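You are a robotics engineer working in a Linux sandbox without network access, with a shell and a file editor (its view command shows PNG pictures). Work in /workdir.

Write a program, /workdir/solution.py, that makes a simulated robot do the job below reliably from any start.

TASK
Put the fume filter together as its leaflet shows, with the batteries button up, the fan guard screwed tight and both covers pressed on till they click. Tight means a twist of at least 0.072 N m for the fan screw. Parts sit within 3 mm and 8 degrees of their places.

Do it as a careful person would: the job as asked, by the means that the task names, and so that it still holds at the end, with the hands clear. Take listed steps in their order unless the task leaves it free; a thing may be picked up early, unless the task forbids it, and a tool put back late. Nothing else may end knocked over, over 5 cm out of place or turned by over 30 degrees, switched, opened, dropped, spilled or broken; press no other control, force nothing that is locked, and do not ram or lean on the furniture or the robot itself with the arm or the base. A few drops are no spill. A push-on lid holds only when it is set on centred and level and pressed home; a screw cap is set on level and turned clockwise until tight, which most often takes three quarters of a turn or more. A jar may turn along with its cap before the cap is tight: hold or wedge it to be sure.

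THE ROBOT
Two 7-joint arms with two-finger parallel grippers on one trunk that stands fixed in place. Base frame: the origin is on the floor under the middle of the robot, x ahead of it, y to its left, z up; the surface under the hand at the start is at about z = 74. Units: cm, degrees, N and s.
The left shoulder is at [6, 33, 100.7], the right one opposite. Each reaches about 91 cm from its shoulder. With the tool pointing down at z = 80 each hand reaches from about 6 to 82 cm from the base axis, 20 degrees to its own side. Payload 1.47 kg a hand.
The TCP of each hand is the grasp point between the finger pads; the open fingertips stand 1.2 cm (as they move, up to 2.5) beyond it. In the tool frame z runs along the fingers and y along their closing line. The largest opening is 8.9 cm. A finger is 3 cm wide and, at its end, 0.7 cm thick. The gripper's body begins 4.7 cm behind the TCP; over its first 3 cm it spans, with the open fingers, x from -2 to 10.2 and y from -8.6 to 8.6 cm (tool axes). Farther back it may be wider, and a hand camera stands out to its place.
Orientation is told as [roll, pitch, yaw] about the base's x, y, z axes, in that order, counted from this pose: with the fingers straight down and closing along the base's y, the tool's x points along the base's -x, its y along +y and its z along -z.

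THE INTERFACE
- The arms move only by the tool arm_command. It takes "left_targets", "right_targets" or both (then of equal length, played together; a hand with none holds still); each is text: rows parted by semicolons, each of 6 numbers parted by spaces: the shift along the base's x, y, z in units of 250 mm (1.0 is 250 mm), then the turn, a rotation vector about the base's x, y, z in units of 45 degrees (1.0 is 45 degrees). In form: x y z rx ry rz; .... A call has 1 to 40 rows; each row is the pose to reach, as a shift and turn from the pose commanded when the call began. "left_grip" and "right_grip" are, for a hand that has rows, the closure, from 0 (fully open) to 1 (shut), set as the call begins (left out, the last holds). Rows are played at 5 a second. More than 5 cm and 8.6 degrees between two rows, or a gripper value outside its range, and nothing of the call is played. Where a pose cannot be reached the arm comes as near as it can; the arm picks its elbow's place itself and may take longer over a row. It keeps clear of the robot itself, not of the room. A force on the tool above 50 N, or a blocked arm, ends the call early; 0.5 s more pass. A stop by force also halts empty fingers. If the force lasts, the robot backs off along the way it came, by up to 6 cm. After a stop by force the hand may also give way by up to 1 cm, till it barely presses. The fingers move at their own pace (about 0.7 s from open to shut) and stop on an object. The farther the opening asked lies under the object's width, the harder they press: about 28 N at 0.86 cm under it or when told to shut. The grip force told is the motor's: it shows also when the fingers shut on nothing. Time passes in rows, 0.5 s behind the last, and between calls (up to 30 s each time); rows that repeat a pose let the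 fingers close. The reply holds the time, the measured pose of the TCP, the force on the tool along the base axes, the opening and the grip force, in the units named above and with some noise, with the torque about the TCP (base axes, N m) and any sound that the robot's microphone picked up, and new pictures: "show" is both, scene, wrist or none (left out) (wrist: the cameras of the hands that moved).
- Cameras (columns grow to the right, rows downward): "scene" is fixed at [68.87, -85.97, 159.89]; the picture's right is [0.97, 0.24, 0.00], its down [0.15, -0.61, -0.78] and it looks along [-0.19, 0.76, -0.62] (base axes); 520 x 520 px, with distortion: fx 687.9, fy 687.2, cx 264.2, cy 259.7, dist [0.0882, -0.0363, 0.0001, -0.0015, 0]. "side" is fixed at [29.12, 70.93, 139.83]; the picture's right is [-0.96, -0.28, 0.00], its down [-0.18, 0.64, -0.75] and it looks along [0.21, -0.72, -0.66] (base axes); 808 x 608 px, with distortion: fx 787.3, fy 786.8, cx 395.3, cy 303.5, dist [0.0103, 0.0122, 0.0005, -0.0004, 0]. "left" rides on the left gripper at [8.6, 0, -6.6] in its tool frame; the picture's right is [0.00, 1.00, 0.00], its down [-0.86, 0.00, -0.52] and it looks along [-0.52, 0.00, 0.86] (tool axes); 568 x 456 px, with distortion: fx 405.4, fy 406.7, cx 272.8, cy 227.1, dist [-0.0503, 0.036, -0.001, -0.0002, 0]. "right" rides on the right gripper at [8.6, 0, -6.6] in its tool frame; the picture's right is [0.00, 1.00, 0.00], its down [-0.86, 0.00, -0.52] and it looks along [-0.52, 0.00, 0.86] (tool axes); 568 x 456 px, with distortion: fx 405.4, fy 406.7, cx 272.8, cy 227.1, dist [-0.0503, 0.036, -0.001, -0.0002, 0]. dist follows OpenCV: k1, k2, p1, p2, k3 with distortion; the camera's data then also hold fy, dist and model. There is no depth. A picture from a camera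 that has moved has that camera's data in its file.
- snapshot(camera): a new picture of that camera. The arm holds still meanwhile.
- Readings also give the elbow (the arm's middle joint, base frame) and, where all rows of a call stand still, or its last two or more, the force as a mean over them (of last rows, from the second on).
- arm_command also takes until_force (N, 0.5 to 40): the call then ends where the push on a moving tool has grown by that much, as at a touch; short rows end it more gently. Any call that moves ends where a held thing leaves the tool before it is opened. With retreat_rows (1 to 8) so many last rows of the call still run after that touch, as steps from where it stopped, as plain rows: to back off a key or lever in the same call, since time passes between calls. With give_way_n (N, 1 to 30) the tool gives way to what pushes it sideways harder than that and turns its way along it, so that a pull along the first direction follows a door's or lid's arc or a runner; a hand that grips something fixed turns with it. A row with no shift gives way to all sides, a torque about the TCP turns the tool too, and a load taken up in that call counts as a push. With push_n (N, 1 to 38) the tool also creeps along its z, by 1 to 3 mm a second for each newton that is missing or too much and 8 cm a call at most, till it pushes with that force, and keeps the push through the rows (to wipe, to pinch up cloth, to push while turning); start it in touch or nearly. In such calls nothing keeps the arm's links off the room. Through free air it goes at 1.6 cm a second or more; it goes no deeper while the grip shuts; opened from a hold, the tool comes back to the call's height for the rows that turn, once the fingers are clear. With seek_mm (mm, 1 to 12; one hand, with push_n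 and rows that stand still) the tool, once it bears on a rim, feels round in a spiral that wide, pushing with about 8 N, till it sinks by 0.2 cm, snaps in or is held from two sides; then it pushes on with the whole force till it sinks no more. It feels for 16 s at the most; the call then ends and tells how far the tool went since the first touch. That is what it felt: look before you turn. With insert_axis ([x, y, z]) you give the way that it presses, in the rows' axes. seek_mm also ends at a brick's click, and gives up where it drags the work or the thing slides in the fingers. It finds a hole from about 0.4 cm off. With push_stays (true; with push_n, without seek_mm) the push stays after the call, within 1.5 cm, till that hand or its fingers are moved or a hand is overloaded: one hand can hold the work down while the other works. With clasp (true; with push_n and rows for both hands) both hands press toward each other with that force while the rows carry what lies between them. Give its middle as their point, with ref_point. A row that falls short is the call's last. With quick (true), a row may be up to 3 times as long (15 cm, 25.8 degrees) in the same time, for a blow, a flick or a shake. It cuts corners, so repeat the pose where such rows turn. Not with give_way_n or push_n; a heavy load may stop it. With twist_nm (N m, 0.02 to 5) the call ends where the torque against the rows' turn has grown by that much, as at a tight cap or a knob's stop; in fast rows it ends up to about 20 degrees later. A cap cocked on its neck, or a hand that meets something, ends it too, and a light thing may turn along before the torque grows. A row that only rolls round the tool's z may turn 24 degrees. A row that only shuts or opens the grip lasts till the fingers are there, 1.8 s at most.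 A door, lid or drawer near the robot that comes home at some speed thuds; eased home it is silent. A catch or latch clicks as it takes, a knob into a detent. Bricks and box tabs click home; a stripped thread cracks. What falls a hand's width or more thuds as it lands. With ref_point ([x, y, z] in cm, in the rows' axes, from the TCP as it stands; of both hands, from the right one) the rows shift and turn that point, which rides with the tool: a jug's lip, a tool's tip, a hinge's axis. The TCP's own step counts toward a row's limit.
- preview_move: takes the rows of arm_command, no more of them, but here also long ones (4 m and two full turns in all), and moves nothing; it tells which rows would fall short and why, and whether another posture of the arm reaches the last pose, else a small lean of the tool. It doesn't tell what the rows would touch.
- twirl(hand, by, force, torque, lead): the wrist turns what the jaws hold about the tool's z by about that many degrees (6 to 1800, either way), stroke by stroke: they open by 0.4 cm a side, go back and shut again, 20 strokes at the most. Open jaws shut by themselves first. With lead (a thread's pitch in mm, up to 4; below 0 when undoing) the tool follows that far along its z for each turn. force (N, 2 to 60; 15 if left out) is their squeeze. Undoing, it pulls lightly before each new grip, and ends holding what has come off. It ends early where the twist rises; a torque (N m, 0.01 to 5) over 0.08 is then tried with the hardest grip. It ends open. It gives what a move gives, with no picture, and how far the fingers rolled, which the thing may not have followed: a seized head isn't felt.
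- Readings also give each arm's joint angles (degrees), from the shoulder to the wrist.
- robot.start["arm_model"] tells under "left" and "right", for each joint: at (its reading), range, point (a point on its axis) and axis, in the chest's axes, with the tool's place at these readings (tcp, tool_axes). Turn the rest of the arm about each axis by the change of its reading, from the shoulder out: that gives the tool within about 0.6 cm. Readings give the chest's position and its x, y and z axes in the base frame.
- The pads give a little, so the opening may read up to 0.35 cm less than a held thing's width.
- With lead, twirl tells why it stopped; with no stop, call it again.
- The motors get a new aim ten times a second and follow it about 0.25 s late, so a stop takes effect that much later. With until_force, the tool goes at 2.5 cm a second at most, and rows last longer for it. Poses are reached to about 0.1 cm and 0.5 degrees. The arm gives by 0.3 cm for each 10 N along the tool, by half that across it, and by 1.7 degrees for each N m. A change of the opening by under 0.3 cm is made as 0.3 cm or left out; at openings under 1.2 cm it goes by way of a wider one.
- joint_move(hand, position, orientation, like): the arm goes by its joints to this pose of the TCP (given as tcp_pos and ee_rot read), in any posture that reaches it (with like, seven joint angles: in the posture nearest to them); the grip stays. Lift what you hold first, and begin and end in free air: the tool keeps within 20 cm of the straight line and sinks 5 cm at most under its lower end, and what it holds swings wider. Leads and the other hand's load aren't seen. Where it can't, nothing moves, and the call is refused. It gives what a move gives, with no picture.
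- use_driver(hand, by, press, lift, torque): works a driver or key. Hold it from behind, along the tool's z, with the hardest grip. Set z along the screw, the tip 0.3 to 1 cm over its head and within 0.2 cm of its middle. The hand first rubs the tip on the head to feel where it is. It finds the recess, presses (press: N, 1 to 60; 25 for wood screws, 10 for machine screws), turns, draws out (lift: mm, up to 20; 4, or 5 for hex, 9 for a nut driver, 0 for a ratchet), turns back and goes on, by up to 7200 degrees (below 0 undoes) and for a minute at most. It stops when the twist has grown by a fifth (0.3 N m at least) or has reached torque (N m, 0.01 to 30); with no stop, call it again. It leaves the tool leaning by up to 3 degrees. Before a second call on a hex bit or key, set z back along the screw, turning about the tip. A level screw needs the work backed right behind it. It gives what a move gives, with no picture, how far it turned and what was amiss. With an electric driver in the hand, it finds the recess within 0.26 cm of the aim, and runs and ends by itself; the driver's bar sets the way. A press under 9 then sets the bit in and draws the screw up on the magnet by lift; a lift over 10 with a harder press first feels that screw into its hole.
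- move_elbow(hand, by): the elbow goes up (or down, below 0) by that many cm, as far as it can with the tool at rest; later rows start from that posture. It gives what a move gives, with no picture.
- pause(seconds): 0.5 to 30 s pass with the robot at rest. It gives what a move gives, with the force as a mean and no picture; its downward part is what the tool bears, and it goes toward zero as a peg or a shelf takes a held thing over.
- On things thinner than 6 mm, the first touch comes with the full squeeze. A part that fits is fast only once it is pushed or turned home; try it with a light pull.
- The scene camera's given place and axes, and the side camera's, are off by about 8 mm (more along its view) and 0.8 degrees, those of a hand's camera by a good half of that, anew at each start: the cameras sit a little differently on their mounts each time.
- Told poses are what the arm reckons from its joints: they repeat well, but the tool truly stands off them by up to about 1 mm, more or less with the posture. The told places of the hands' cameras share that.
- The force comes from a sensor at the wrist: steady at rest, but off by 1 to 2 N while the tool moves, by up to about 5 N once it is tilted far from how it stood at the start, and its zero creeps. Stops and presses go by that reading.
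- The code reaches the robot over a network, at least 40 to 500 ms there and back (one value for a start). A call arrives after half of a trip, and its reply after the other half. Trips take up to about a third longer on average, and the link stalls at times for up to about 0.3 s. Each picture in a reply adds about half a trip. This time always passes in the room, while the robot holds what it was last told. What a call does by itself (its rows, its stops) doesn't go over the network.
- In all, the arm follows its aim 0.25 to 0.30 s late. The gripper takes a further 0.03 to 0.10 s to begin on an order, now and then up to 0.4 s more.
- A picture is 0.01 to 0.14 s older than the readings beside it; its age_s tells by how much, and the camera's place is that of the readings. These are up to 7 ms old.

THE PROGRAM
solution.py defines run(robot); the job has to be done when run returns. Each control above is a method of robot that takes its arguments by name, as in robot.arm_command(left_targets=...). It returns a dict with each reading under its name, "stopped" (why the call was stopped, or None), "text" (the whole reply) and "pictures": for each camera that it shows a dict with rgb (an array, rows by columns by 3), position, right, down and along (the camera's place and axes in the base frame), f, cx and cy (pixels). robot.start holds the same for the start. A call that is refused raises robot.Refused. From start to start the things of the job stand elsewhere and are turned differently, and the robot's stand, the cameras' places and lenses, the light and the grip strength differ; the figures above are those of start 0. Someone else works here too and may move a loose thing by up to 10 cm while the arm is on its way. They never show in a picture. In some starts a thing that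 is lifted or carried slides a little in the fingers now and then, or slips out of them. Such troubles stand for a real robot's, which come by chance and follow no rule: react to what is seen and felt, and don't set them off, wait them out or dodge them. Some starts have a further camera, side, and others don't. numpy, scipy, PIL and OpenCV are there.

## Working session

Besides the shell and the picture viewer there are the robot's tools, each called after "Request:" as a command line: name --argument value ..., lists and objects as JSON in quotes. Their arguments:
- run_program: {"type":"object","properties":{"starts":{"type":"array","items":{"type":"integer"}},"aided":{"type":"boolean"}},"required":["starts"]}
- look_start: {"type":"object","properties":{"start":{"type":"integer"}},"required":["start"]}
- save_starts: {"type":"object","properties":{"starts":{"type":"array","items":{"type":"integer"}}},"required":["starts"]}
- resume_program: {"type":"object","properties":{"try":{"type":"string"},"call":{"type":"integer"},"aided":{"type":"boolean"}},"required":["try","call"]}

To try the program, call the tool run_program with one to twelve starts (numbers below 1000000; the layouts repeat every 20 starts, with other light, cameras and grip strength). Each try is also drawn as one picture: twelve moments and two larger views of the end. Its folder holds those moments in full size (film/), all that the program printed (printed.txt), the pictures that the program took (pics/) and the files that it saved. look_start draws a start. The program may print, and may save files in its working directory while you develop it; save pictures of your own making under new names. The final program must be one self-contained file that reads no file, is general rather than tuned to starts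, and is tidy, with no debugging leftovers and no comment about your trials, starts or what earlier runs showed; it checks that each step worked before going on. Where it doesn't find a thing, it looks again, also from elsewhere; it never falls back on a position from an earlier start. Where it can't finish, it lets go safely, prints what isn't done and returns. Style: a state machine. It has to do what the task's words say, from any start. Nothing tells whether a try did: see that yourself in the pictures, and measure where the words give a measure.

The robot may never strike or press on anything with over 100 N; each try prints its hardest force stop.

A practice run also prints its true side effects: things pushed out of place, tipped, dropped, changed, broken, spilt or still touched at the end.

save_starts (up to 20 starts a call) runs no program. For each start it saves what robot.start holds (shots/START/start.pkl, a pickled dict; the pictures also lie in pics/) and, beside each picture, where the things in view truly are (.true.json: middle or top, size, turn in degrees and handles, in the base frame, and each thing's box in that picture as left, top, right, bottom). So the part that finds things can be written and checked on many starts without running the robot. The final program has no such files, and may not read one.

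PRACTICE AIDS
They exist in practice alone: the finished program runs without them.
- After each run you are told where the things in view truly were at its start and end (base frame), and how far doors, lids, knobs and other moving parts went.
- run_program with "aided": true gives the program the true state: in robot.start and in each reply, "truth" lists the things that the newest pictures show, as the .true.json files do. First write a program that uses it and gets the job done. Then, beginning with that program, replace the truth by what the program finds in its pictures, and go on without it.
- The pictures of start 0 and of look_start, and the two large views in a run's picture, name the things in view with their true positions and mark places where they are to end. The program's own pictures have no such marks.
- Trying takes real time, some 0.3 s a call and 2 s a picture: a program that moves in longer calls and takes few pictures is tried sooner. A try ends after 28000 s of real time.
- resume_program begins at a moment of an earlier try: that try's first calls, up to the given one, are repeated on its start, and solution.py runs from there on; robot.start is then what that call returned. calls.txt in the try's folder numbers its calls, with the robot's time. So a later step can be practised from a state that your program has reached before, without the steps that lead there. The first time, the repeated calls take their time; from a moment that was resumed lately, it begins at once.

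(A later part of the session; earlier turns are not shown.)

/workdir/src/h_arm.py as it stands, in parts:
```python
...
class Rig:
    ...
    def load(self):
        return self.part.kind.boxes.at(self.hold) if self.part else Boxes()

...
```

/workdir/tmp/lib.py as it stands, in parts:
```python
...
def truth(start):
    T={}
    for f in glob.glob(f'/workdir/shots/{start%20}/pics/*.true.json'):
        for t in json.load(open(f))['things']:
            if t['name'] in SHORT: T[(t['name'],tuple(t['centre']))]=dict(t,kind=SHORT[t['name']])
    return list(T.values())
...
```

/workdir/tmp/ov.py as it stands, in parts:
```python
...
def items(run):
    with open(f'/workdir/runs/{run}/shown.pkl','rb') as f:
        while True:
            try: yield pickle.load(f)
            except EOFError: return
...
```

```bash
cd /workdir; grep -E "^  #(67[5-9]|68[0-7]) " runs/035_start29/log.txt | sed -e 's/ j=\[[^]]*\]//' | cut -c1-260; grep -E "^  #(45[0-8]) " runs/035_start29/log.txt | sed -e 's/ j=\[[^]]*\]//' | cut -c1-260; grep -n "50 N\|force on the tool" runs/035_start29/log.txt | cut -c1-250; cd tmp; python3 ov.py 110 2 035_start29:628-687:raw | tail -1
```

```text
  #675 t=1230.7 l arm_comma n=7 {'until_force': 2} p=[56.44, 1.96, 83.79] r=[-0.1, -28.3, -179.7] f=[0.4, 1.0, 0.7] w=0.87  row 4 (left hand): the force on the tool changed by as much as was asked {'stops so far': '1, the hardest at 50 N'}
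  #676 look left
  #677 t=1231.8 l arm_comma n=1 {} p=[56.47, 1.97, 84.12] r=[-0.1, -28.3, -179.7] f=[0.5, 0.6, -0.4] w=0.87  {'stops so far': '1, the hardest at 50 N'}
  #678 t=1233.4 l arm_comma n=1 {} p=[56.44, 1.88, 83.98] r=[-0.1, -28.3, -179.7] f=[0.4, 1.1, -0.1] w=0.87  {'stops so far': '1, the hardest at 50 N'}
  #679 t=1235.1 l arm_comma n=1 {} p=[56.33, 1.96, 83.97] r=[0.1, -27.8, -179.7] f=[0.2, 1.0, -0.1] w=0.87  {'stops so far': '1, the hardest at 50 N'}
  #680 t=1237.6 l arm_comma n=9 {'until_force': 2} p=[56.34, 1.94, 83.43] r=[0.0, -27.8, -179.7] f=[0.2, 0.5, 0.0] w=0.87  {'stops so far': '1, the hardest at 50 N'}
  #681 t=1238.6 l arm_comma n=2 {'until_force': 2} p=[56.29, 1.94, 82.99] r=[0.0, -27.9, -179.7] f=[0.4, 1.1, 0.1] w=0.87  {'stops so far': '1, the hardest at 50 N'}
  #682 t=1239.5 l arm_comma n=1 {'until_force': 2} p=[56.41, 1.9, 83.1] r=[0.0, -27.8, -179.7] f=[-0.2, 1.3, -0.1] w=0.87  {'stops so far': '1, the hardest at 50 N'}
  #683 t=1242.6 l arm_comma n=15 {'until_force': 1.5} p=[56.41, 1.91, 82.46] r=[0.0, -27.8, -179.7] f=[0.4, 0.9, 0.6] w=0.87  row 12 (left hand): the force on the tool changed by as much as was asked {'stops so far': '1, the hardest at 50 N'}
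  #684 t=1243.9 l arm_comma n=4 {'until_force': 1.5} p=[56.41, 1.9, 82.45] r=[0.0, -27.8, -179.7] f=[0.4, 0.9, 0.8] w=0.87  row 4 (left hand): the force on the tool changed by as much as was asked {'stops so far': '1, the hardest at 50 N'}
  #685 t=1244.8 l arm_comma n=1 {'grip': 0.798} p=[57.22, 0.53, 83.26] r=[3.1, -26.1, 179.6] f=[0.2, -0.5, 0.1] w=3.61  row 1 (left hand): the force on the tool passed its limit at 58 N (the readings are from after the stop) {'stops so far': '2, the hardest at
  #686 t=1246.1 l arm_comma n=3 {} p=[57.16, 0.68, 88.02] r=[2.9, -26.3, 179.8] f=[0.2, 0.9, -0.3] w=3.61  {'stops so far': '2, the hardest at 58 N'}
  #687 look left
  #450 t=869.7 l arm_comma n=1 {} p=[57.32, 1.86, 84.17] r=[0.0, -27.8, 179.8] f=[0.2, 0.6, -0.5] w=0.87  {'stops so far': '1, the hardest at 50 N'}
  #451 t=872.2 l arm_comma n=9 {'until_force': 2} p=[57.37, 1.86, 83.67] r=[0.0, -27.8, 179.8] f=[0.7, 0.8, 0.3] w=0.87  {'stops so far': '1, the hardest at 50 N'}
  #452 t=873.3 l arm_comma n=2 {'until_force': 2} p=[57.34, 1.85, 83.33] r=[0.0, -27.8, 179.8] f=[0.1, 0.7, 0.4] w=0.87  {'stops so far': '1, the hardest at 50 N'}
  #453 t=874.1 l arm_comma n=1 {'until_force': 2} p=[57.35, 1.84, 83.37] r=[0.0, -27.8, 179.8] f=[0.4, 0.5, 0.4] w=0.87  {'stops so far': '1, the hardest at 50 N'}
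  #454 t=878.0 l arm_comma n=15 {'until_force': 1.5} p=[57.33, 1.87, 82.58] r=[0.0, -27.8, 179.8] f=[0.6, 0.2, 0.8] w=0.87  row 15 (left hand): the force on the tool changed by as much as was asked {'stops so far': '1, the hardest at 50 N'}
  #455 t=879.3 l arm_comma n=3 {'until_force': 1.5} p=[57.46, 1.92, 82.44] r=[0.0, -27.8, 179.3] f=[0.8, 0.6, 0.0] w=0.87  {'stops so far': '1, the hardest at 50 N'}
  #456 t=880.3 l arm_comma n=1 {'grip': 0.798} p=[57.46, 1.92, 82.45] r=[0.0, -27.8, 179.3] f=[0.6, 0.6, 0.1] w=1.79  {'stops so far': '1, the hardest at 50 N'}
  #457 t=881.6 l arm_comma n=3 {} p=[57.42, 1.93, 87.34] r=[0.0, -27.8, 179.3] f=[0.4, 0.4, -0.1] w=1.79  {'stops so far': '1, the hardest at 50 N'}
  #458 look left
179:  #146 t=337.0 r arm_comma n=12 {'until_force': 3} p=[52.61, 15.06, 81.58] r=[-0.3, 0.7, -59.7] f=[-0.2, -0.1, 0.7] w=1.79 j=[44, 49, 2, 69, -1, 62, -74]  row 12 (right hand): the force on the tool changed by as much as was asked 
180:  #147 t=338.2 r arm_comma n=1 {'until_force': 3} p=[52.63, 15.07, 81.58] r=[-0.3, 0.7, -59.7] f=[-0.1, -0.3, 0.6] w=1.79 j=[44, 49, 2, 69, -1, 62, -74]  row 1 (right hand): the force on the tool changed by as much as was asked 
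213:  #167 t=371.2 l arm_comma n=25 {'until_force': 2} p=[51.07, 14.34, 85.11] r=[-0.3, -0.4, 180.0] f=[-0.3, 0.6, 0.9] w=1.79 j=[26, 12, -3, 122, 1, 46, 22]  row 16 (left hand): the force on the tool changed by as much as was asked 
214:  #168 t=372.6 l arm_comma n=12 {'until_force': 2} p=[51.09, 14.27, 85.09] r=[-0.3, -0.4, 180.0] f=[-0.3, 0.4, 1.3] w=1.79 j=[26, 12, -3, 122, 1, 46, 22]  row 4 (left hand): the force on the tool changed by as much as was asked 
221:  #173 t=378.9 l arm_comma n=10 {'until_force': 3} p=[50.96, 14.82, 85.07] r=[-0.8, -0.2, 180.0] f=[-0.1, 0.2, 0.7] w=1.79 j=[26, 12, -3, 122, 0, 46, 22]  row 9 (left hand): the force on the tool changed by as much as was asked 
222:  #174 t=380.1 l arm_comma n=5 {'until_force': 3} p=[51.0, 14.89, 85.08] r=[-0.3, -0.4, -180.0] f=[-0.2, 0.3, 1.0] w=1.79 j=[25, 12, -3, 122, 1, 46, 21]  row 3 (left hand): the force on the tool changed by as much as was asked 
227:  #177 t=399.3 l arm_comma n=3 {'until_force': 3} p=[51.27, 14.8, 84.92] r=[-0.6, -0.1, -179.9] f=[-0.6, 0.3, 0.9] w=1.76 j=[25, 13, -3, 122, 0, 46, 22]  row 3 (left hand): the force on the tool changed by as much as was asked 
229:  #179 t=401.9 l arm_comma n=13 {'until_force': 3} p=[51.2, 14.9, 84.92] r=[-0.1, -0.2, -180.0] f=[-0.6, 0.3, 1.2] w=1.76 j=[24, 12, -2, 122, 1, 46, 21]  row 2 (left hand): the force on the tool changed by as much as was asked 
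230:  #180 t=403.0 l arm_comma n=13 {'until_force': 3} p=[51.22, 14.89, 84.92] r=[-0.1, -0.2, 180.0] f=[-0.6, 0.3, 1.4] w=1.76 j=[24, 12, -2, 122, 1, 46, 21]  row 2 (left hand): the force on the tool changed by as much as was asked 
241:  #188 t=415.3 l arm_comma n=25 {'until_force': 2} p=[51.12, 14.22, 84.92] r=[-0.6, -0.1, 180.0] f=[-0.2, 0.5, 1.1] w=1.76 j=[25, 13, -2, 122, 0, 46, 23]  row 17 (left hand): the force on the tool changed by as much as was asked 
242:  #189 t=416.5 l arm_comma n=11 {'until_force': 2} p=[51.13, 14.22, 84.92] r=[-0.6, -0.1, 180.0] f=[0.1, 0.5, 1.2] w=1.76 j=[25, 13, -2, 122, 0, 46, 23]  row 3 (left hand): the force on the tool changed by as much as was asked 
249:  #194 t=422.7 l arm_comma n=9 {'until_force': 3} p=[51.03, 14.87, 84.91] r=[-0.2, -0.2, 179.5] f=[0.2, 0.4, 0.8] w=1.76 j=[24, 12, -2, 123, 0, 45, 21]  row 9 (left hand): the force on the tool changed by as much as was asked 
250:  #195 t=424.2 l arm_comma n=5 {'until_force': 3} p=[51.03, 14.85, 84.91] r=[-0.4, -0.1, 179.5] f=[-0.2, 0.5, 1.2] w=1.76 j=[24, 12, -2, 123, 0, 45, 22]  row 5 (left hand): the force on the tool changed by as much as was asked 
255:  #198 t=435.3 l arm_comma n=2 {'until_force': 3} p=[50.8, 15.01, 81.42] r=[0.5, -0.2, 180.0] f=[0.0, 0.8, 0.9] w=1.76 j=[23, 15, -2, 125, 2, 40, 20]  row 2 (left hand): the force on the tool changed by as much as was asked 
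256:  #199 t=436.4 l arm_comma n=2 {'until_force': 3} p=[50.79, 15.01, 81.42] r=[0.5, -0.2, 180.0] f=[-0.3, 0.8, 1.3] w=1.76 j=[23, 15, -2, 125, 2, 40, 20]  row 2 (left hand): the force on the tool changed by as much as was asked 
287:  #217 t=461.5 l arm_comma n=24 {'until_force': 2} p=[50.97, 12.25, 84.85] r=[0.1, 0.5, -90.2] f=[0.2, 0.4, 1.4] w=4.59 j=[13, 14, 12, 120, -5, 46, 118]  row 12 (left hand): the force on the tool changed by as much as was asked 
288:  #218 t=463.1 l arm_comma n=15 {'until_force': 2} p=[50.98, 12.25, 84.85] r=[0.1, 0.5, -90.2] f=[0.1, 0.5, 1.1] w=4.59 j=[13, 14, 12, 120, -5, 46, 118]  row 5 (left hand): the force on the tool changed by as much as was asked 
295:  #223 t=469.7 l arm_comma n=9 {'until_force': 3} p=[51.55, 12.4, 84.86] r=[-0.1, -0.2, -90.2] f=[0.3, 0.5, 1.4] w=4.59 j=[13, 15, 12, 120, -4, 46, 117]  row 8 (left hand): the force on the tool changed by as much as was asked 
296:  #224 t=471.4 l arm_comma n=6 {'until_force': 3} p=[51.58, 12.42, 84.86] r=[-0.2, -0.7, -90.2] f=[0.0, 0.3, 1.3] w=4.59 j=[12, 15, 12, 120, -3, 46, 116]  row 5 (left hand): the force on the tool changed by as much as was asked 
301:  #227 t=479.5 l arm_comma n=1 {'until_force': 3} p=[51.48, 12.13, 81.24] r=[-0.3, -0.5, -90.1] f=[-0.4, 0.4, 1.2] w=4.59 j=[14, 19, 11, 121, -5, 41, 118]  row 1 (left hand): the force on the tool changed by as much as was asked 
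302:  #228 t=480.7 l arm_comma n=2 {'until_force': 3} p=[51.49, 12.13, 81.23] r=[-0.3, -0.5, -90.1] f=[-0.1, 0.4, 1.2] w=4.59 j=[14, 19, 11, 121, -5, 41, 118]  row 2 (left hand): the force on the tool changed by as much as was asked 
333:  #246 t=506.8 l arm_comma n=24 {'until_force': 2} p=[52.05, 10.13, 84.94] r=[-0.2, -0.4, -90.1] f=[-0.1, 0.7, 1.3] w=4.59 j=[18, 17, 9, 116, -3, 47, 118]  row 15 (left hand): the force on the tool changed by as much as was asked 
334:  #247 t=508.1 l arm_comma n=12 {'until_force': 2} p=[52.05, 10.13, 84.94] r=[-0.2, -0.4, -90.1] f=[-0.2, 0.7, 1.4] w=4.59 j=[18, 17, 9, 116, -3, 47, 118]  row 3 (left hand): the force on the tool changed by as much as was asked 
341:  #252 t=514.3 l arm_comma n=10 {'until_force': 3} p=[51.44, 10.1, 84.9] r=[-0.1, 0.1, -90.1] f=[0.2, 0.6, 1.2] w=4.59 j=[18, 16, 9, 117, -4, 47, 119]  row 9 (left hand): the force on the tool changed by as much as was asked 
342:  #253 t=516.0 l arm_comma n=5 {'until_force': 3} p=[51.45, 10.12, 84.92] r=[-0.3, -0.3, -90.1] f=[-0.3, 0.7, 2.0] w=4.59 j=[18, 16, 9, 117, -3, 47, 119]  row 5 (left hand): the force on the tool changed by as much as was asked 
347:  #256 t=522.8 l arm_comma n=1 {'until_force': 3} p=[51.49, 9.9, 81.33] r=[-0.1, -0.5, -90.1] f=[0.0, 0.6, 1.3] w=4.59 j=[18, 20, 9, 119, -4, 42, 119]  row 1 (left hand): the force on the tool changed by as much as was asked 
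348:  #257 t=523.9 l arm_comma n=1 {'until_force': 3} p=[51.5, 9.89, 81.33] r=[-0.1, -0.5, -90.1] f=[-0.1, 0.4, 1.2] w=4.59 j=[18, 20, 9, 119, -4, 42, 119]  row 1 (left hand): the force on the tool changed by as much as was asked 
384:  #279 t=562.0 r arm_comma n=12 {'until_force': 3} p=[51.51, 7.58, 81.46] r=[0.2, 0.1, -89.8] f=[-0.2, -0.4, 0.2] w=4.59 j=[52, 37, -12, 92, 9, 52, -54]  row 12 (right hand): the force on the tool changed by as much as was asked 
385:  #280 t=563.3 r arm_comma n=2 {'until_force': 3} p=[51.47, 7.58, 81.46] r=[0.1, 0.0, -89.7] f=[-0.5, 0.0, 0.4] w=4.59 j=[52, 37, -12, 92, 9, 52, -54]  row 2 (right hand): the force on the tool changed by as much as was asked 
419:  #301 t=599.3 l arm_comma n=25 {'until_force': 2} p=[50.8, 1.37, 81.59] r=[-0.2, 0.5, 0.2] f=[-0.4, 0.7, 1.7] w=5.01 j=[29, 26, 6, 109, -3, 46, -143]  row 16 (left hand): the force on the tool changed by as much as was asked 
420:  #302 t=600.9 l arm_comma n=13 {'until_force': 2} p=[50.79, 1.35, 81.61] r=[-0.1, 1.0, 0.2] f=[0.1, 0.5, 2.0] w=5.01 j=[29, 26, 6, 108, -3, 47, -143]  row 4 (left hand): the force on the tool changed by as much as was asked 
427:  #307 t=607.0 l arm_comma n=9 {'until_force': 3} p=[50.8, 1.92, 81.67] r=[0.5, 1.2, 0.2] f=[0.4, 0.0, 1.3] w=5.01 j=[29, 26, 6, 108, -3, 47, -143]  row 8 (left hand): the force on the tool changed by as much as was asked 
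428:  #308 t=608.6 l arm_comma n=7 {'until_force': 3} p=[50.69, 1.97, 81.64] r=[0.2, 1.3, 0.1] f=[0.0, 0.2, 1.4] w=5.01 j=[28, 26, 7, 109, -3, 47, -143]  row 5 (left hand): the force on the tool changed by as much as was asked 
429:  #309 t=610.7 l arm_comma n=6 {'until_force': 3} p=[50.76, 2.06, 81.5] r=[0.3, 1.8, 0.2] f=[0.4, 0.3, 1.3] w=5.01 j=[28, 26, 7, 108, -3, 48, -143]  row 6 (left hand): the force on the tool changed by as much as was asked 
430:  #310 t=612.3 l arm_comma n=4 {'until_force': 3} p=[50.77, 2.03, 81.5] r=[0.1, 1.7, 0.1] f=[-0.3, 0.7, 1.7] w=5.01 j=[28, 26, 7, 108, -3, 47, -144]  row 4 (left hand): the force on the tool changed by as much as was asked 
435:  #313 t=631.2 l arm_comma n=4 {'until_force': 3} p=[50.54, 1.94, 81.51] r=[0.1, 1.1, 0.3] f=[0.0, 1.0, 1.8] w=5.01 j=[26, 26, 9, 109, -5, 46, -142]  row 4 (left hand): the force on the tool changed by as much as was asked 
436:  #314 t=632.9 l arm_comma n=4 {'until_force': 3} p=[50.57, 1.94, 81.51] r=[0.1, 1.1, 0.3] f=[0.4, 0.8, 1.7] w=5.01 j=[26, 26, 9, 109, -5, 46, -142]  row 4 (left hand): the force on the tool changed by as much as was asked 
447:  #322 t=645.4 l arm_comma n=26 {'until_force': 2} p=[50.83, 1.26, 81.61] r=[0.0, 0.6, -0.2] f=[0.1, 0.6, 1.5] w=5.01 j=[26, 26, 10, 108, -5, 46, -141]  row 16 (left hand): the force on the tool changed by as much as was asked 
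448:  #323 t=646.6 l arm_comma n=13 {'until_force': 2} p=[50.77, 1.29, 81.63] r=[0.0, 0.6, -0.7] f=[0.1, 0.8, 1.6] w=5.01 j=[26, 26, 10, 108, -6, 46, -142]  row 3 (left hand): the force on the tool changed by as much as was asked 
455:  #328 t=652.8 l arm_comma n=9 {'until_force': 3} p=[50.79, 1.82, 81.64] r=[0.0, 0.9, -0.2] f=[-0.1, 0.7, 1.7] w=5.01 j=[26, 26, 10, 109, -5, 46, -142]  row 8 (left hand): the force on the tool changed by as much as was asked 
456:  #329 t=654.5 l arm_comma n=5 {'until_force': 3} p=[50.7, 1.86, 81.64] r=[-0.1, 0.9, -0.7] f=[-0.2, 1.1, 1.8] w=5.01 j=[26, 26, 10, 109, -5, 46, -142]  row 5 (left hand): the force on the tool changed by as much as was asked 
461:  #332 t=673.6 l arm_comma n=3 {'until_force': 3} p=[50.7, 2.06, 81.46] r=[-0.1, 1.2, 1.2] f=[-0.2, 0.4, 1.2] w=5.01 j=[24, 26, 12, 109, -6, 46, -140]  row 3 (left hand): the force on the tool changed by as much as was asked 
463:  #334 t=675.9 l arm_comma n=2 {'until_force': 3} p=[50.74, 2.03, 81.45] r=[0.0, 1.3, 1.6] f=[0.1, 0.9, 1.5] w=5.01 j=[24, 26, 12, 109, -6, 46, -140]  row 2 (left hand): the force on the tool changed by as much as was asked 
464:  #335 t=677.1 l arm_comma n=3 {'until_force': 3} p=[50.71, 2.04, 81.47] r=[-0.2, 0.9, 1.6] f=[-0.2, 0.6, 1.6] w=5.01 j=[24, 26, 12, 110, -6, 46, -140]  row 3 (left hand): the force on the tool changed by as much as was asked 
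475:  #343 t=689.1 l arm_comma n=24 {'until_force': 2} p=[50.83, 1.36, 81.59] r=[-0.2, -0.7, 0.6] f=[0.1, 0.6, 1.4] w=5.01 j=[24, 26, 12, 110, -8, 45, -139]  row 15 (left hand): the force on the tool changed by as much as was asked 
476:  #344 t=690.7 l arm_comma n=14 {'until_force': 2} p=[50.86, 1.33, 81.59] r=[-0.2, -0.7, 0.6] f=[0.4, 0.5, 1.5] w=5.01 j=[24, 26, 12, 110, -8, 45, -139]  row 4 (left hand): the force on the tool changed by as much as was asked 
483:  #349 t=696.8 l arm_comma n=9 {'until_force': 3} p=[50.82, 1.92, 81.61] r=[0.1, 0.0, 0.4] f=[0.0, 0.4, 1.9] w=5.01 j=[23, 26, 12, 110, -8, 46, -140]  row 9 (left hand): the force on the tool changed by as much as was asked 
484:  #350 t=698.3 l arm_comma n=5 {'until_force': 3} p=[50.78, 1.94, 81.64] r=[0.2, 0.4, 0.4] f=[-0.2, 0.8, 1.8] w=5.01 j=[23, 26, 13, 109, -8, 46, -140]  row 4 (left hand): the force on the tool changed by as much as was asked 
489:  #353 t=714.9 l arm_comma n=2 {'until_force': 3} p=[51.02, 2.15, 81.19] r=[0.0, -0.6, 0.1] f=[-0.1, 0.7, 1.0] w=5.01 j=[22, 26, 13, 110, -9, 44, -139]  row 2 (left hand): the force on the tool changed by as much as was asked 
490:  #354 t=716.1 l arm_comma n=2 {'until_force': 3} p=[51.02, 2.15, 81.19] r=[0.0, -0.6, 0.1] f=[0.2, 0.5, 1.0] w=5.01 j=[22, 26, 13, 110, -9, 44, -139]  row 2 (left hand): the force on the tool changed by as much as was asked 
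< truncated lines 73-234 >
..., the hardest at 50 N'}
814:  #588 t=1105.1 r joint_mov n=1 {} p=[32.82, -1.33, 84.99] r=[0.3, 10.1, 180.0] f=[-0.7, -0.1, -1.0] w=1.79 j=[43, -3, 9, 144, -14, 34, 64]  {'stops so far': '1, the hardest at 50 N'}
819:  #590 t=1111.5 r joint_mov n=1 {} p=[51.14, 5.61, 92.75] r=[-0.2, 5.1, 0.1] f=[-0.4, 0.1, -1.1] w=1.79 j=[37, 29, 3, 83, 2, 72, -141]  {'stops so far': '1, the hardest at 50 N'}
821:  #592 t=1113.0 r joint_mov n=1 {} p=[51.04, -8.44, 92.76] r=[0.1, 5.0, 0.1] f=[-0.6, -0.3, -1.0] w=1.79 j=[27, 14, 1, 106, 2, 65, -154]  {'stops so far': '1, the hardest at 50 N'}
823:  #594 t=1115.1 r joint_mov n=1 {} p=[33.98, -25.38, 92.7] r=[0.0, 5.0, 0.1] f=[-0.3, -0.2, -0.4] w=1.79 j=[15, -30, -1, 150, 1, 64, -166]  {'stops so far': '1, the hardest at 50 N'}
825:  #596 t=1116.8 r joint_mov n=1 {} p=[34.07, -8.34, 92.73] r=[-0.1, 5.0, 0.2] f=[-0.2, -0.1, -0.7] w=1.79 j=[39, -13, 1, 136, 4, 60, -143]  {'stops so far': '1, the hardest at 50 N'}
827:  #598 t=1119.1 r joint_mov n=1 {} p=[34.11, 5.58, 92.75] r=[0.0, 5.0, 0.1] f=[-0.3, -0.4, -1.0] w=1.79 j=[44, 6, 8, 116, 4, 61, -129]  {'stops so far': '1, the hardest at 50 N'}
829:  #600 t=1122.7 r joint_mov n=1 {} p=[28.01, -50.08, 104.98] r=[-0.1, 0.2, -60.1] f=[-0.3, 0.0, -0.6] w=1.79 j=[-35, -40, -2, 137, -1, 82, -156]  {'stops so far': '1, the hardest at 50 N'}
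830:  #601 t=1125.5 l joint_mov n=1 {} p=[50.93, 9.51, 92.61] r=[0.2, 4.9, 0.1] f=[-0.2, 0.4, 0.2] w=8.88 j=[23, 13, 4, 107, 1, 65, -154]  {'stops so far': '1, the hardest at 50 N'}
832:  #603 t=1133.8 l joint_mov n=1 {} p=[34.04, 40.49, 92.62] r=[-0.2, 4.9, 0.0] f=[0.2, 0.4, 0.5] w=8.88 j=[-15, -30, 1, 150, -1, 64, 166]  {'stops so far': '1, the hardest at 50 N'}
834:  #605 t=1141.4 l joint_mov n=1 {} p=[33.96, 23.47, 92.57] r=[-0.1, 5.1, 0.0] f=[0.3, 0.8, 0.3] w=8.88 j=[19, -28, -1, 150, 1, 64, -163]  {'stops so far': '1, the hardest at 50 N'}
836:  #607 t=1143.0 l joint_mov n=1 {} p=[33.89, 9.44, 92.59] r=[0.1, 5.1, 0.0] f=[0.4, 0.6, 0.6] w=8.88 j=[37, -14, 1, 138, 4, 60, -144]  {'stops so far': '1, the hardest at 50 N'}
840:  #609 t=1148.5 l joint_mov n=1 {} p=[37.96, 7.48, 84.75] r=[0.1, 0.1, 0.0] f=[0.2, 0.4, 0.7] w=8.88 j=[37, -1, 2, 139, 0, 42, -141]  {'stops so far': '1, the hardest at 50 N'}
842:  #611 t=1151.4 l joint_mov n=1 {} p=[39.39, 6.1, 84.76] r=[0.1, -0.1, 89.9] f=[0.0, 0.9, 0.8] w=8.88 j=[36, 3, 2, 135, 0, 42, -51]  {'stops so far': '1, the hardest at 50 N'}
844:  #613 t=1153.2 l joint_mov n=1 {} p=[39.39, 9.81, 84.56] r=[13.9, 18.6, 90.7] f=[0.0, 0.7, 0.5] w=8.88 j=[27, 3, -2, 136, 30, 50, -88]  {'stops so far': '1, the hardest at 50 N'}
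845:  #614 t=1155.1 l joint_mov n=1 {} p=[39.43, 14.65, 84.31] r=[0.0, 49.9, 90.2] f=[0.5, 0.5, 1.6] w=8.88 j=[17, -1, -10, 151, 71, 53, -140]  {'stops so far': '1, the hardest at 50 N'}
847:  #616 t=1158.2 l joint_mov n=1 {} p=[39.35, 10.98, 84.45] r=[19.6, 3.8, 135.3] f=[0.6, 0.9, 0.8] w=8.88 j=[25, 1, 0, 139, 27, 47, -40]  {'stops so far': '1, the hardest at 50 N'}
848:  #617 t=1160.8 l joint_mov n=1 {} p=[39.16, 7.52, 84.85] r=[-0.1, 10.0, 179.8] f=[0.1, 0.4, 0.7] w=8.88 j=[30, -3, 9, 145, -11, 31, 49]  {'stops so far': '1, the hardest at 50 N'}
854:  #619 t=1164.5 l arm_comma n=1 {'grip': 0.696} p=[39.23, 7.52, 84.83] r=[-0.1, 10.0, 179.8] f=[0.1, 0.4, 0.9] w=2.69 j=[30, -3, 9, 144, -11, 31, 48]  {'stops so far': '1, the hardest at 50 N'}
855:  #620 t=1166.1 l joint_mov n=1 {} p=[33.15, 3.42, 84.59] r=[-15.3, 22.7, 177.1] f=[0.2, 0.5, 1.2] w=2.69 j=[38, 0, 21, 141, -39, 47, 88]  {'stops so far': '1, the hardest at 50 N'}
856:  #621 t=1168.1 l joint_mov n=1 {} p=[25.87, -1.49, 84.35] r=[-0.1, 56.1, 179.4] f=[0.7, 0.2, 2.1] w=2.69 j=[75, 3, 9, 148, -77, 58, 146]  {'stops so far': '1, the hardest at 50 N'}
859:  #623 t=1172.5 l arm_comma n=9 {'until_force': 4} p=[31.31, -1.35, 78.07] r=[-0.3, 56.1, 177.9] f=[0.4, 0.1, 2.3] w=2.69 j=[70, 16, 4, 144, -94, 54, 156]  {'stops so far': '1, the hardest at 50 N'}
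862:  #625 t=1173.7 l arm_comma n=1 {} p=[31.4, -1.39, 78.07] r=[-0.3, 56.1, 178.4] f=[0.6, 0.2, 2.4] w=2.69 j=[70, 17, 4, 144, -94, 54, 156]  {'stops so far': '1, the hardest at 50 N'}
863:  #626 t=1174.6 l arm_comma n=1 {} p=[31.25, -1.46, 77.83] r=[0.6, 55.9, 179.7] f=[1.2, 0.0, 2.4] w=2.69 j=[70, 17, 4, 144, -93, 54, 157]  {'stops so far': '1, the hardest at 50 N'}
864:  #627 t=1176.0 l arm_comma n=4 {'until_force': 2} p=[31.32, -1.41, 77.54] r=[0.5, 55.9, 179.6] f=[0.2, 0.1, 2.8] w=2.69 j=[70, 18, 4, 143, -94, 54, 157]  row 4 (left hand): the force on the tool changed by as much as was asked {'stops so far': '
865:  #628 t=1177.1 l arm_comma n=2 {'until_force': 2} p=[31.33, -1.41, 77.54] r=[0.6, 55.9, 179.6] f=[0.4, 0.1, 2.8] w=2.69 j=[70, 18, 4, 143, -94, 54, 157]  row 2 (left hand): the force on the tool changed by as much as was asked {'stops so far': '
867:  #629 t=1178.3 l arm_comma n=1 {'grip': 1.0} p=[31.32, -1.4, 77.56] r=[0.6, 55.9, 179.6] f=[0.2, 0.6, 3.0] w=0.87 j=[70, 18, 4, 143, -94, 54, 157]  {'stops so far': '1, the hardest at 50 N'}
868:  #630 t=1179.4 l arm_comma n=2 {} p=[31.31, -1.4, 80.51] r=[0.6, 55.9, 179.6] f=[0.1, 0.1, 1.9] w=0.87 j=[69, 12, 5, 145, -90, 53, 152]  {'stops so far': '1, the hardest at 50 N'}
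870:  #631 t=1185.2 l arm_comma n=25 {} p=[56.44, 1.92, 87.27] r=[-0.2, -28.1, -179.7] f=[0.2, 0.9, -0.3] w=0.87 j=[20, 58, 14, 46, 2, 102, 31]  {'stops so far': '1, the hardest at 50 N'}
872:  #633 t=1187.0 l arm_comma n=3 {'until_force': 5} p=[56.39, 1.92, 84.7] r=[-0.4, -28.1, -179.7] f=[0.1, 0.5, -0.1] w=0.87 j=[20, 58, 14, 49, 2, 98, 30]  {'stops so far': '1, the hardest at 50 N'}
877:  #635 t=1188.9 l arm_comma n=1 {'until_force': 4} p=[56.33, 1.87, 84.5] r=[-0.3, -28.1, -179.7] f=[0.5, 0.6, 0.2] w=0.87 j=[20, 58, 14, 50, 2, 98, 30]  {'stops so far': '1, the hardest at 50 N'}
878:  #636 t=1189.9 l arm_comma n=1 {'until_force': 4} p=[56.28, 2.03, 84.26] r=[0.2, -28.2, -180.0] f=[0.2, 0.5, 0.6] w=0.87 j=[20, 57, 14, 52, 2, 97, 30]  {'stops so far': '1, the hardest at 50 N'}
879:  #637 t=1190.8 l arm_comma n=1 {'until_force': 4} p=[56.23, 1.93, 83.87] r=[-0.4, -28.1, -179.2] f=[0.6, 1.0, 0.1] w=0.87 j=[20, 58, 14, 52, 2, 96, 31]  {'stops so far': '1, the hardest at 50 N'}
881:  #638 t=1192.7 l arm_comma n=8 {'until_force': 2} p=[56.28, 1.93, 83.8] r=[-0.3, -28.1, -179.2] f=[0.5, 0.4, 0.5] w=0.87 j=[20, 58, 14, 52, 2, 96, 31]  row 6 (left hand): the force on the tool changed by as much as was asked {'stops so far': '1,
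882:  #639 t=1194.0 l arm_comma n=6 {'until_force': 2} p=[56.27, 1.93, 83.77] r=[-0.2, -27.9, -179.3] f=[0.5, 0.9, -0.2] w=0.87 j=[20, 57, 14, 52, 2, 96, 30]  row 4 (left hand): the force on the tool changed by as much as was asked {'stops so far': '
885:  #641 t=1195.1 l arm_comma n=1 {} p=[56.23, 1.96, 84.18] r=[-0.2, -27.9, -179.3] f=[0.2, 0.7, 0.0] w=0.87 j=[20, 57, 14, 52, 2, 96, 31]  {'stops so far': '1, the hardest at 50 N'}
886:  #642 t=1196.0 l arm_comma n=1 {} p=[56.23, 1.94, 84.03] r=[-0.2, -27.9, -179.8] f=[0.5, 0.6, -0.1] w=0.87 j=[20, 57, 14, 52, 2, 96, 30]  {'stops so far': '1, the hardest at 50 N'}
887:  #643 t=1196.8 l arm_comma n=1 {} p=[56.03, 2.0, 83.87] r=[0.3, -28.1, -179.5] f=[0.3, 0.7, 0.3] w=0.87 j=[19, 56, 14, 54, 2, 95, 30]  {'stops so far': '1, the hardest at 50 N'}
889:  #644 t=1198.6 l arm_comma n=8 {'until_force': 2} p=[56.04, 2.04, 83.8] r=[0.3, -28.1, -179.5] f=[0.3, 0.9, 0.5] w=0.87 j=[19, 56, 14, 54, 2, 95, 30]  row 6 (left hand): the force on the tool changed by as much as was asked {'stops so far': '1, 
890:  #645 t=1200.1 l arm_comma n=7 {'until_force': 2} p=[56.03, 2.04, 83.8] r=[0.3, -28.1, -179.5] f=[0.1, 0.8, 0.6] w=0.87 j=[19, 56, 14, 54, 2, 95, 30]  row 5 (left hand): the force on the tool changed by as much as was asked {'stops so far': '1, 
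893:  #647 t=1201.2 l arm_comma n=1 {} p=[56.02, 2.02, 84.12] r=[0.3, -28.1, -179.5] f=[0.4, 1.0, -0.4] w=0.87 j=[19, 56, 14, 54, 2, 95, 30]  {'stops so far': '1, the hardest at 50 N'}
894:  #648 t=1202.1 l arm_comma n=1 {} p=[56.17, 2.02, 83.97] r=[-0.3, -27.9, -179.8] f=[0.4, 0.2, -0.4] w=0.87 j=[20, 57, 14, 52, 2, 96, 30]  {'stops so far': '1, the hardest at 50 N'}
895:  #649 t=1202.9 l arm_comma n=1 {} p=[56.38, 1.96, 83.96] r=[-0.2, -27.9, -179.8] f=[0.3, 0.4, 0.2] w=0.87 j=[20, 58, 14, 51, 2, 96, 30]  {'stops so far': '1, the hardest at 50 N'}
897:  #650 t=1204.9 l arm_comma n=9 {'until_force': 2} p=[56.38, 1.95, 83.81] r=[-0.2, -27.9, -179.8] f=[0.5, 0.5, 0.8] w=0.87 j=[20, 58, 14, 51, 2, 96, 30]  row 7 (left hand): the force on the tool changed by as much as was asked {'stops so far': '1
898:  #651 t=1206.3 l arm_comma n=7 {'until_force': 2} p=[56.37, 1.97, 83.81] r=[0.3, -28.1, -179.5] f=[0.6, 0.6, 0.8] w=0.87 j=[20, 58, 14, 52, 2, 96, 30]  row 4 (left hand): the force on the tool changed by as much as was asked {'stops so far': '1,
901:  #653 t=1207.4 l arm_comma n=1 {} p=[56.39, 2.01, 84.11] r=[0.3, -28.1, -179.5] f=[0.5, 0.5, 0.0] w=0.87 j=[20, 57, 14, 52, 2, 96, 30]  {'stops so far': '1, the hardest at 50 N'}
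902:  #654 t=1208.3 l arm_comma n=1 {} p=[56.28, 1.92, 84.03] r=[0.3, -28.1, -179.5] f=[0.2, 0.6, -0.1] w=0.87 j=[20, 57, 14, 52, 2, 96, 30]  {'stops so far': '1, the hardest at 50 N'}
903:  #655 t=1209.1 l arm_comma n=1 {} p=[56.16, 1.83, 83.91] r=[-0.2, -27.9, -179.8] f=[0.5, 1.0, 0.0] w=0.87 j=[20, 57, 14, 52, 2, 96, 30]  {'stops so far': '1, the hardest at 50 N'}
905:  #656 t=1211.0 l arm_comma n=9 {'until_force': 2} p=[56.13, 1.84, 83.79] r=[-0.2, -28.0, -179.8] f=[0.4, 1.0, 0.5] w=0.87 j=[20, 57, 14, 52, 2, 96, 30]  row 6 (left hand): the force on the tool changed by as much as was asked {'stops so far': '1
906:  #657 t=1212.4 l arm_comma n=6 {'until_force': 2} p=[56.13, 1.84, 83.79] r=[-0.2, -28.0, -179.8] f=[0.3, 1.0, 0.4] w=0.87 j=[20, 57, 14, 52, 2, 96, 30]  row 4 (left hand): the force on the tool changed by as much as was asked {'stops so far': '1
909:  #659 t=1213.5 l arm_comma n=1 {} p=[56.12, 1.85, 84.11] r=[-0.2, -27.9, -179.8] f=[0.4, 1.0, -0.1] w=0.87 j=[20, 57, 14, 52, 2, 96, 30]  {'stops so far': '1, the hardest at 50 N'}
910:  #660 t=1214.4 l arm_comma n=1 {} p=[56.2, 1.95, 84.01] r=[-0.2, -27.9, -179.8] f=[0.2, 0.8, 0.0] w=0.87 j=[20, 57, 14, 52, 2, 96, 30]  {'stops so far': '1, the hardest at 50 N'}
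911:  #661 t=1215.2 l arm_comma n=1 {} p=[56.29, 2.15, 83.92] r=[-0.4, -28.4, -179.7] f=[0.5, 1.1, -0.2] w=0.87 j=[20, 58, 14, 51, 2, 97, 30]  {'stops so far': '1, the hardest at 50 N'}
913:  #662 t=1217.3 l arm_comma n=9 {'until_force': 2} p=[56.26, 2.15, 83.8] r=[-0.4, -28.4, -179.7] f=[0.5, 1.0, 0.4] w=0.87 j=[20, 58, 14, 51, 2, 97, 30]  row 7 (left hand): the force on the tool changed by as much as was asked {'stops so far': '1,
914:  #663 t=1218.8 l arm_comma n=7 {'until_force': 2} p=[56.23, 2.17, 83.8] r=[-0.2, -28.4, -179.6] f=[0.1, 0.9, 0.5] w=0.87 j=[20, 58, 14, 52, 2, 96, 30]  row 4 (left hand): the force on the tool changed by as much as was asked {'stops so far': '1,
917:  #665 t=1219.9 l arm_comma n=1 {} p=[56.26, 2.17, 84.1] r=[-0.1, -28.3, -179.6] f=[0.4, 1.1, 0.0] w=0.87 j=[20, 57, 14, 52, 2, 97, 30]  {'stops so far': '1, the hardest at 50 N'}
918:  #666 t=1220.8 l arm_comma n=1 {} p=[56.11, 1.97, 84.02] r=[-0.1, -28.3, -179.7] f=[0.2, 0.8, -0.3] w=0.87 j=[20, 57, 14, 52, 2, 96, 30]  {'stops so far': '1, the hardest at 50 N'}
919:  #667 t=1221.6 l arm_comma n=1 {} p=[56.01, 2.03, 83.9] r=[0.1, -27.8, -179.7] f=[0.3, 1.1, -0.4] w=0.87 j=[20, 56, 14, 54, 2, 95, 30]  {'stops so far': '1, the hardest at 50 N'}
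921:  #668 t=1223.4 l arm_comma n=8 {'until_force': 2} p=[55.98, 2.02, 83.79] r=[0.1, -27.9, -179.7] f=[0.3, 0.8, 0.3] w=0.87 j=[20, 56, 14, 54, 2, 95, 30]  row 6 (left hand): the force on the tool changed by as much as was asked {'stops so far': '1,
922:  #669 t=1224.7 l arm_comma n=6 {'until_force': 2} p=[55.98, 2.02, 83.79] r=[0.1, -27.9, -179.7] f=[0.5, 1.0, 0.6] w=0.87 j=[20, 56, 14, 54, 2, 95, 30]  row 4 (left hand): the force on the tool changed by as much as was asked {'stops so far': '1,
925:  #671 t=1225.8 l arm_comma n=1 {} p=[55.96, 2.06, 84.1] r=[0.1, -27.8, -179.7] f=[0.4, 1.1, -0.1] w=0.87 j=[20, 56, 14, 54, 2, 95, 30]  {'stops so far': '1, the hardest at 50 N'}
926:  #672 t=1226.7 l arm_comma n=1 {} p=[56.25, 1.99, 84.09] r=[0.1, -27.8, -179.8] f=[0.2, 0.8, 0.1] w=0.87 j=[20, 57, 14, 53, 2, 96, 30]  {'stops so far': '1, the hardest at 50 N'}
927:  #673 t=1227.6 l arm_comma n=1 {} p=[56.46, 2.02, 83.89] r=[-0.1, -28.3, -179.7] f=[0.2, 0.5, -0.2] w=0.87 j=[20, 58, 14, 50, 2, 97, 30]  {'stops so far': '1, the hardest at 50 N'}
929:  #674 t=1229.3 l arm_comma n=8 {'until_force': 2} p=[56.49, 2.04, 83.8] r=[-0.1, -28.3, -179.7] f=[0.2, 0.9, 0.4] w=0.87 j=[20, 58, 14, 50, 2, 97, 30]  row 6 (left hand): the force on the tool changed by as much as was asked {'stops so far': '1,
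930:  #675 t=1230.7 l arm_comma n=7 {'until_force': 2} p=[56.44, 1.96, 83.79] r=[-0.1, -28.3, -179.7] f=[0.4, 1.0, 0.7] w=0.87 j=[20, 58, 14, 50, 2, 97, 30]  row 4 (left hand): the force on the tool changed by as much as was asked {'stops so far': '1
933:  #677 t=1231.8 l arm_comma n=1 {} p=[56.47, 1.97, 84.12] r=[-0.1, -28.3, -179.7] f=[0.5, 0.6, -0.4] w=0.87 j=[20, 58, 14, 50, 2, 97, 30]  {'stops so far': '1, the hardest at 50 N'}
934:  #678 t=1233.4 l arm_comma n=1 {} p=[56.44, 1.88, 83.98] r=[-0.1, -28.3, -179.7] f=[0.4, 1.1, -0.1] w=0.87 j=[20, 58, 14, 50, 2, 97, 30]  {'stops so far': '1, the hardest at 50 N'}
935:  #679 t=1235.1 l arm_comma n=1 {} p=[56.33, 1.96, 83.97] r=[0.1, -27.8, -179.7] f=[0.2, 1.0, -0.1] w=0.87 j=[20, 57, 14, 52, 2, 96, 30]  {'stops so far': '1, the hardest at 50 N'}
937:  #680 t=1237.6 l arm_comma n=9 {'until_force': 2} p=[56.34, 1.94, 83.43] r=[0.0, -27.8, -179.7] f=[0.2, 0.5, 0.0] w=0.87 j=[20, 57, 14, 52, 2, 95, 30]  {'stops so far': '1, the hardest at 50 N'}
938:  #681 t=1238.6 l arm_comma n=2 {'until_force': 2} p=[56.29, 1.94, 82.99] r=[0.0, -27.9, -179.7] f=[0.4, 1.1, 0.1] w=0.87 j=[20, 58, 14, 53, 2, 95, 30]  {'stops so far': '1, the hardest at 50 N'}
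940:  #682 t=1239.5 l arm_comma n=1 {'until_force': 2} p=[56.41, 1.9, 83.1] r=[0.0, -27.8, -179.7] f=[-0.2, 1.3, -0.1] w=0.87 j=[20, 58, 14, 52, 2, 95, 30]  {'stops so far': '1, the hardest at 50 N'}
941:  #683 t=1242.6 l arm_comma n=15 {'until_force': 1.5} p=[56.41, 1.91, 82.46] r=[0.0, -27.8, -179.7] f=[0.4, 0.9, 0.6] w=0.87 j=[20, 58, 14, 53, 2, 94, 30]  row 12 (left hand): the force on the tool changed by as much as was asked {'stops so far':
942:  #684 t=1243.9 l arm_comma n=4 {'until_force': 1.5} p=[56.41, 1.9, 82.45] r=[0.0, -27.8, -179.7] f=[0.4, 0.9, 0.8] w=0.87 j=[20, 58, 14, 53, 2, 94, 30]  row 4 (left hand): the force on the tool changed by as much as was asked {'stops so far': '1
944:  #685 t=1244.8 l arm_comma n=1 {'grip': 0.798} p=[57.22, 0.53, 83.26] r=[3.1, -26.1, 179.6] f=[0.2, -0.5, 0.1] w=3.61 j=[20, 58, 14, 52, 3, 92, 30]  row 1 (left hand): the force on the tool passed its limit at 58 N (the readings are from after t
```

```bash
cd /workdir/tmp; cat > lg <<'EOF'
#!/usr/bin/env python3
"""lg RUN a b [j] : compact calls and notes between calls a and b"""
import sys,re
run,a,b=sys.argv[1],int(sys.argv[2]),int(sys.argv[3]); n=0
for l in open(f'/workdir/runs/{run}/log.txt'):
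    m=re.match(r'  #(\d+)',l)
    if m: n=int(m.group(1))
    if not a<=n<=b: continue
    if m and 'n' in sys.argv[4:]: continue
    l=re.sub(r"\{'stops so far[^}]*\}",'',l.rstrip())
    if 'j' not in sys.argv[4:]: l=re.sub(r' j=\[[^]]*\]','',l)
    for x,y in (('the force on the tool changed by as much as was asked','TOUCH'),('arm_comma ',''),("'until_force'",'uf'),(' (left hand)',''),(' (right hand)',''),(', ',' '),('np.float64',''),('array','')): l=l.replace(x,y)
    print(re.sub(r' t=\S+| \{\}','',re.sub(r' +',' ',l))[:190])
EOF
chmod +x lg; grep -m1 "passed its limit" ../runs/035_start29/log.txt | cut -c1-8; cat > t1.py <<'EOF'
from rp import *
def truths(name):
    T={}
    with open(f'/workdir/runs/{name}/truth.pkl','rb') as f:
        while True:
            try: n,t=pickle.load(f); T[n]=t
            except EOFError: return T
if __name__=='__main__':
    T=truths(sys.argv[1])
    for n in map(int,sys.argv[2].split(',')):
        for t in T[n]:
            if any(k in t['name'] for k in sys.argv[3].split(',')): print(n,t['name'],{k:v for k,v in t.items() if k in('centre','yaw','tilt','axis')})
EOF
python3 t1.py 035_start29 428,430,458,634,676,687 "fan,housing"
```

```text
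  #377 t
428 filter fan {'centre': [51.5, 2.0, 79.2], 'yaw': -90.0, 'tilt': 0}
428 fan guard {'centre': [51.5, 2.0, 79.8], 'yaw': -90.0, 'tilt': 0}
428 fan screw {'centre': [54.4, 2.0, 84.9], 'yaw': 15.0, 'tilt': 2}
428 fan screw {'centre': [34.2, -0.6, 75.2], 'yaw': 130.0, 'tilt': 83}
428 fume filter housing {'centre': [51.4, 7.5, 76.9], 'yaw': -90.0, 'tilt': 0}
430 filter fan {'centre': [51.5, 2.0, 79.2], 'yaw': -90.0, 'tilt': 0}
430 fan guard {'centre': [51.5, 2.0, 79.8], 'yaw': -90.0, 'tilt': 0}
430 fan screw {'centre': [54.4, 2.0, 82.3], 'yaw': 15.0, 'tilt': 2}
430 fan screw {'centre': [34.2, -0.6, 75.2], 'yaw': 130.0, 'tilt': 83}
430 fume filter housing {'centre': [51.4, 7.5, 76.9], 'yaw': -90.0, 'tilt': 0}
458 filter fan {'centre': [51.4, 2.0, 79.2], 'yaw': -90.0, 'tilt': 0}
458 fan guard {'centre': [51.4, 2.0, 79.8], 'yaw': -90.0, 'tilt': 0}
458 fan screw {'centre': [56.7, 1.9, 75.2], 'yaw': 62.0, 'tilt': 83}
458 fan screw {'centre': [34.2, -0.6, 75.2], 'yaw': 130.0, 'tilt': 83}
458 fume filter housing {'centre': [51.4, 7.5, 76.9], 'yaw': -90.0, 'tilt': 0}
634 filter fan {'centre': [51.4, 2.0, 79.2], 'yaw': -90.0, 'tilt': 0}
634 fan guard {'centre': [51.4, 2.0, 79.8], 'yaw': -90.0, 'tilt': 0}
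634 fan screw {'centre': [39.3, 7.7, 75.2], 'yaw': -54.0, 'tilt': 83}
634 fan screw {'centre': [54.3, 1.9, 82.5], 'yaw': 15.0, 'tilt': 0}
634 fume filter housing {'centre': [51.4, 7.5, 76.9], 'yaw': -90.0, 'tilt': 0}
676 filter fan {'centre': [51.5, 2.0, 79.2], 'yaw': -90.0, 'tilt': 0}
676 fan guard {'centre': [51.4, 2.0, 79.8], 'yaw': -90.0, 'tilt': 0}
676 fan screw {'centre': [39.3, 7.7, 75.2], 'yaw': -54.0, 'tilt': 83}
676 fan screw {'centre': [54.3, 1.9, 81.6], 'yaw': 16.0, 'tilt': 0}
676 fume filter housing {'centre': [51.4, 7.5, 76.9], 'yaw': -90.0, 'tilt': 0}
687 filter fan {'centre': [31.0, 11.8, 76.5], 'yaw': -123.0, 'tilt': 171}
687 fan guard {'centre': [31.1, 11.8, 75.9], 'yaw': -123.0, 'tilt': 171}
687 fan screw {'centre': [34.0, 12.3, 75.3], 'yaw': -13.0, 'tilt': 89}
687 fan screw {'centre': [47.1, 13.5, 78.8], 'yaw': 56.0, 'tilt': 83}
687 fume filter housing {'centre': [44.4, 15.1, 76.9], 'yaw': -89.0, 'tilt': 0}
```

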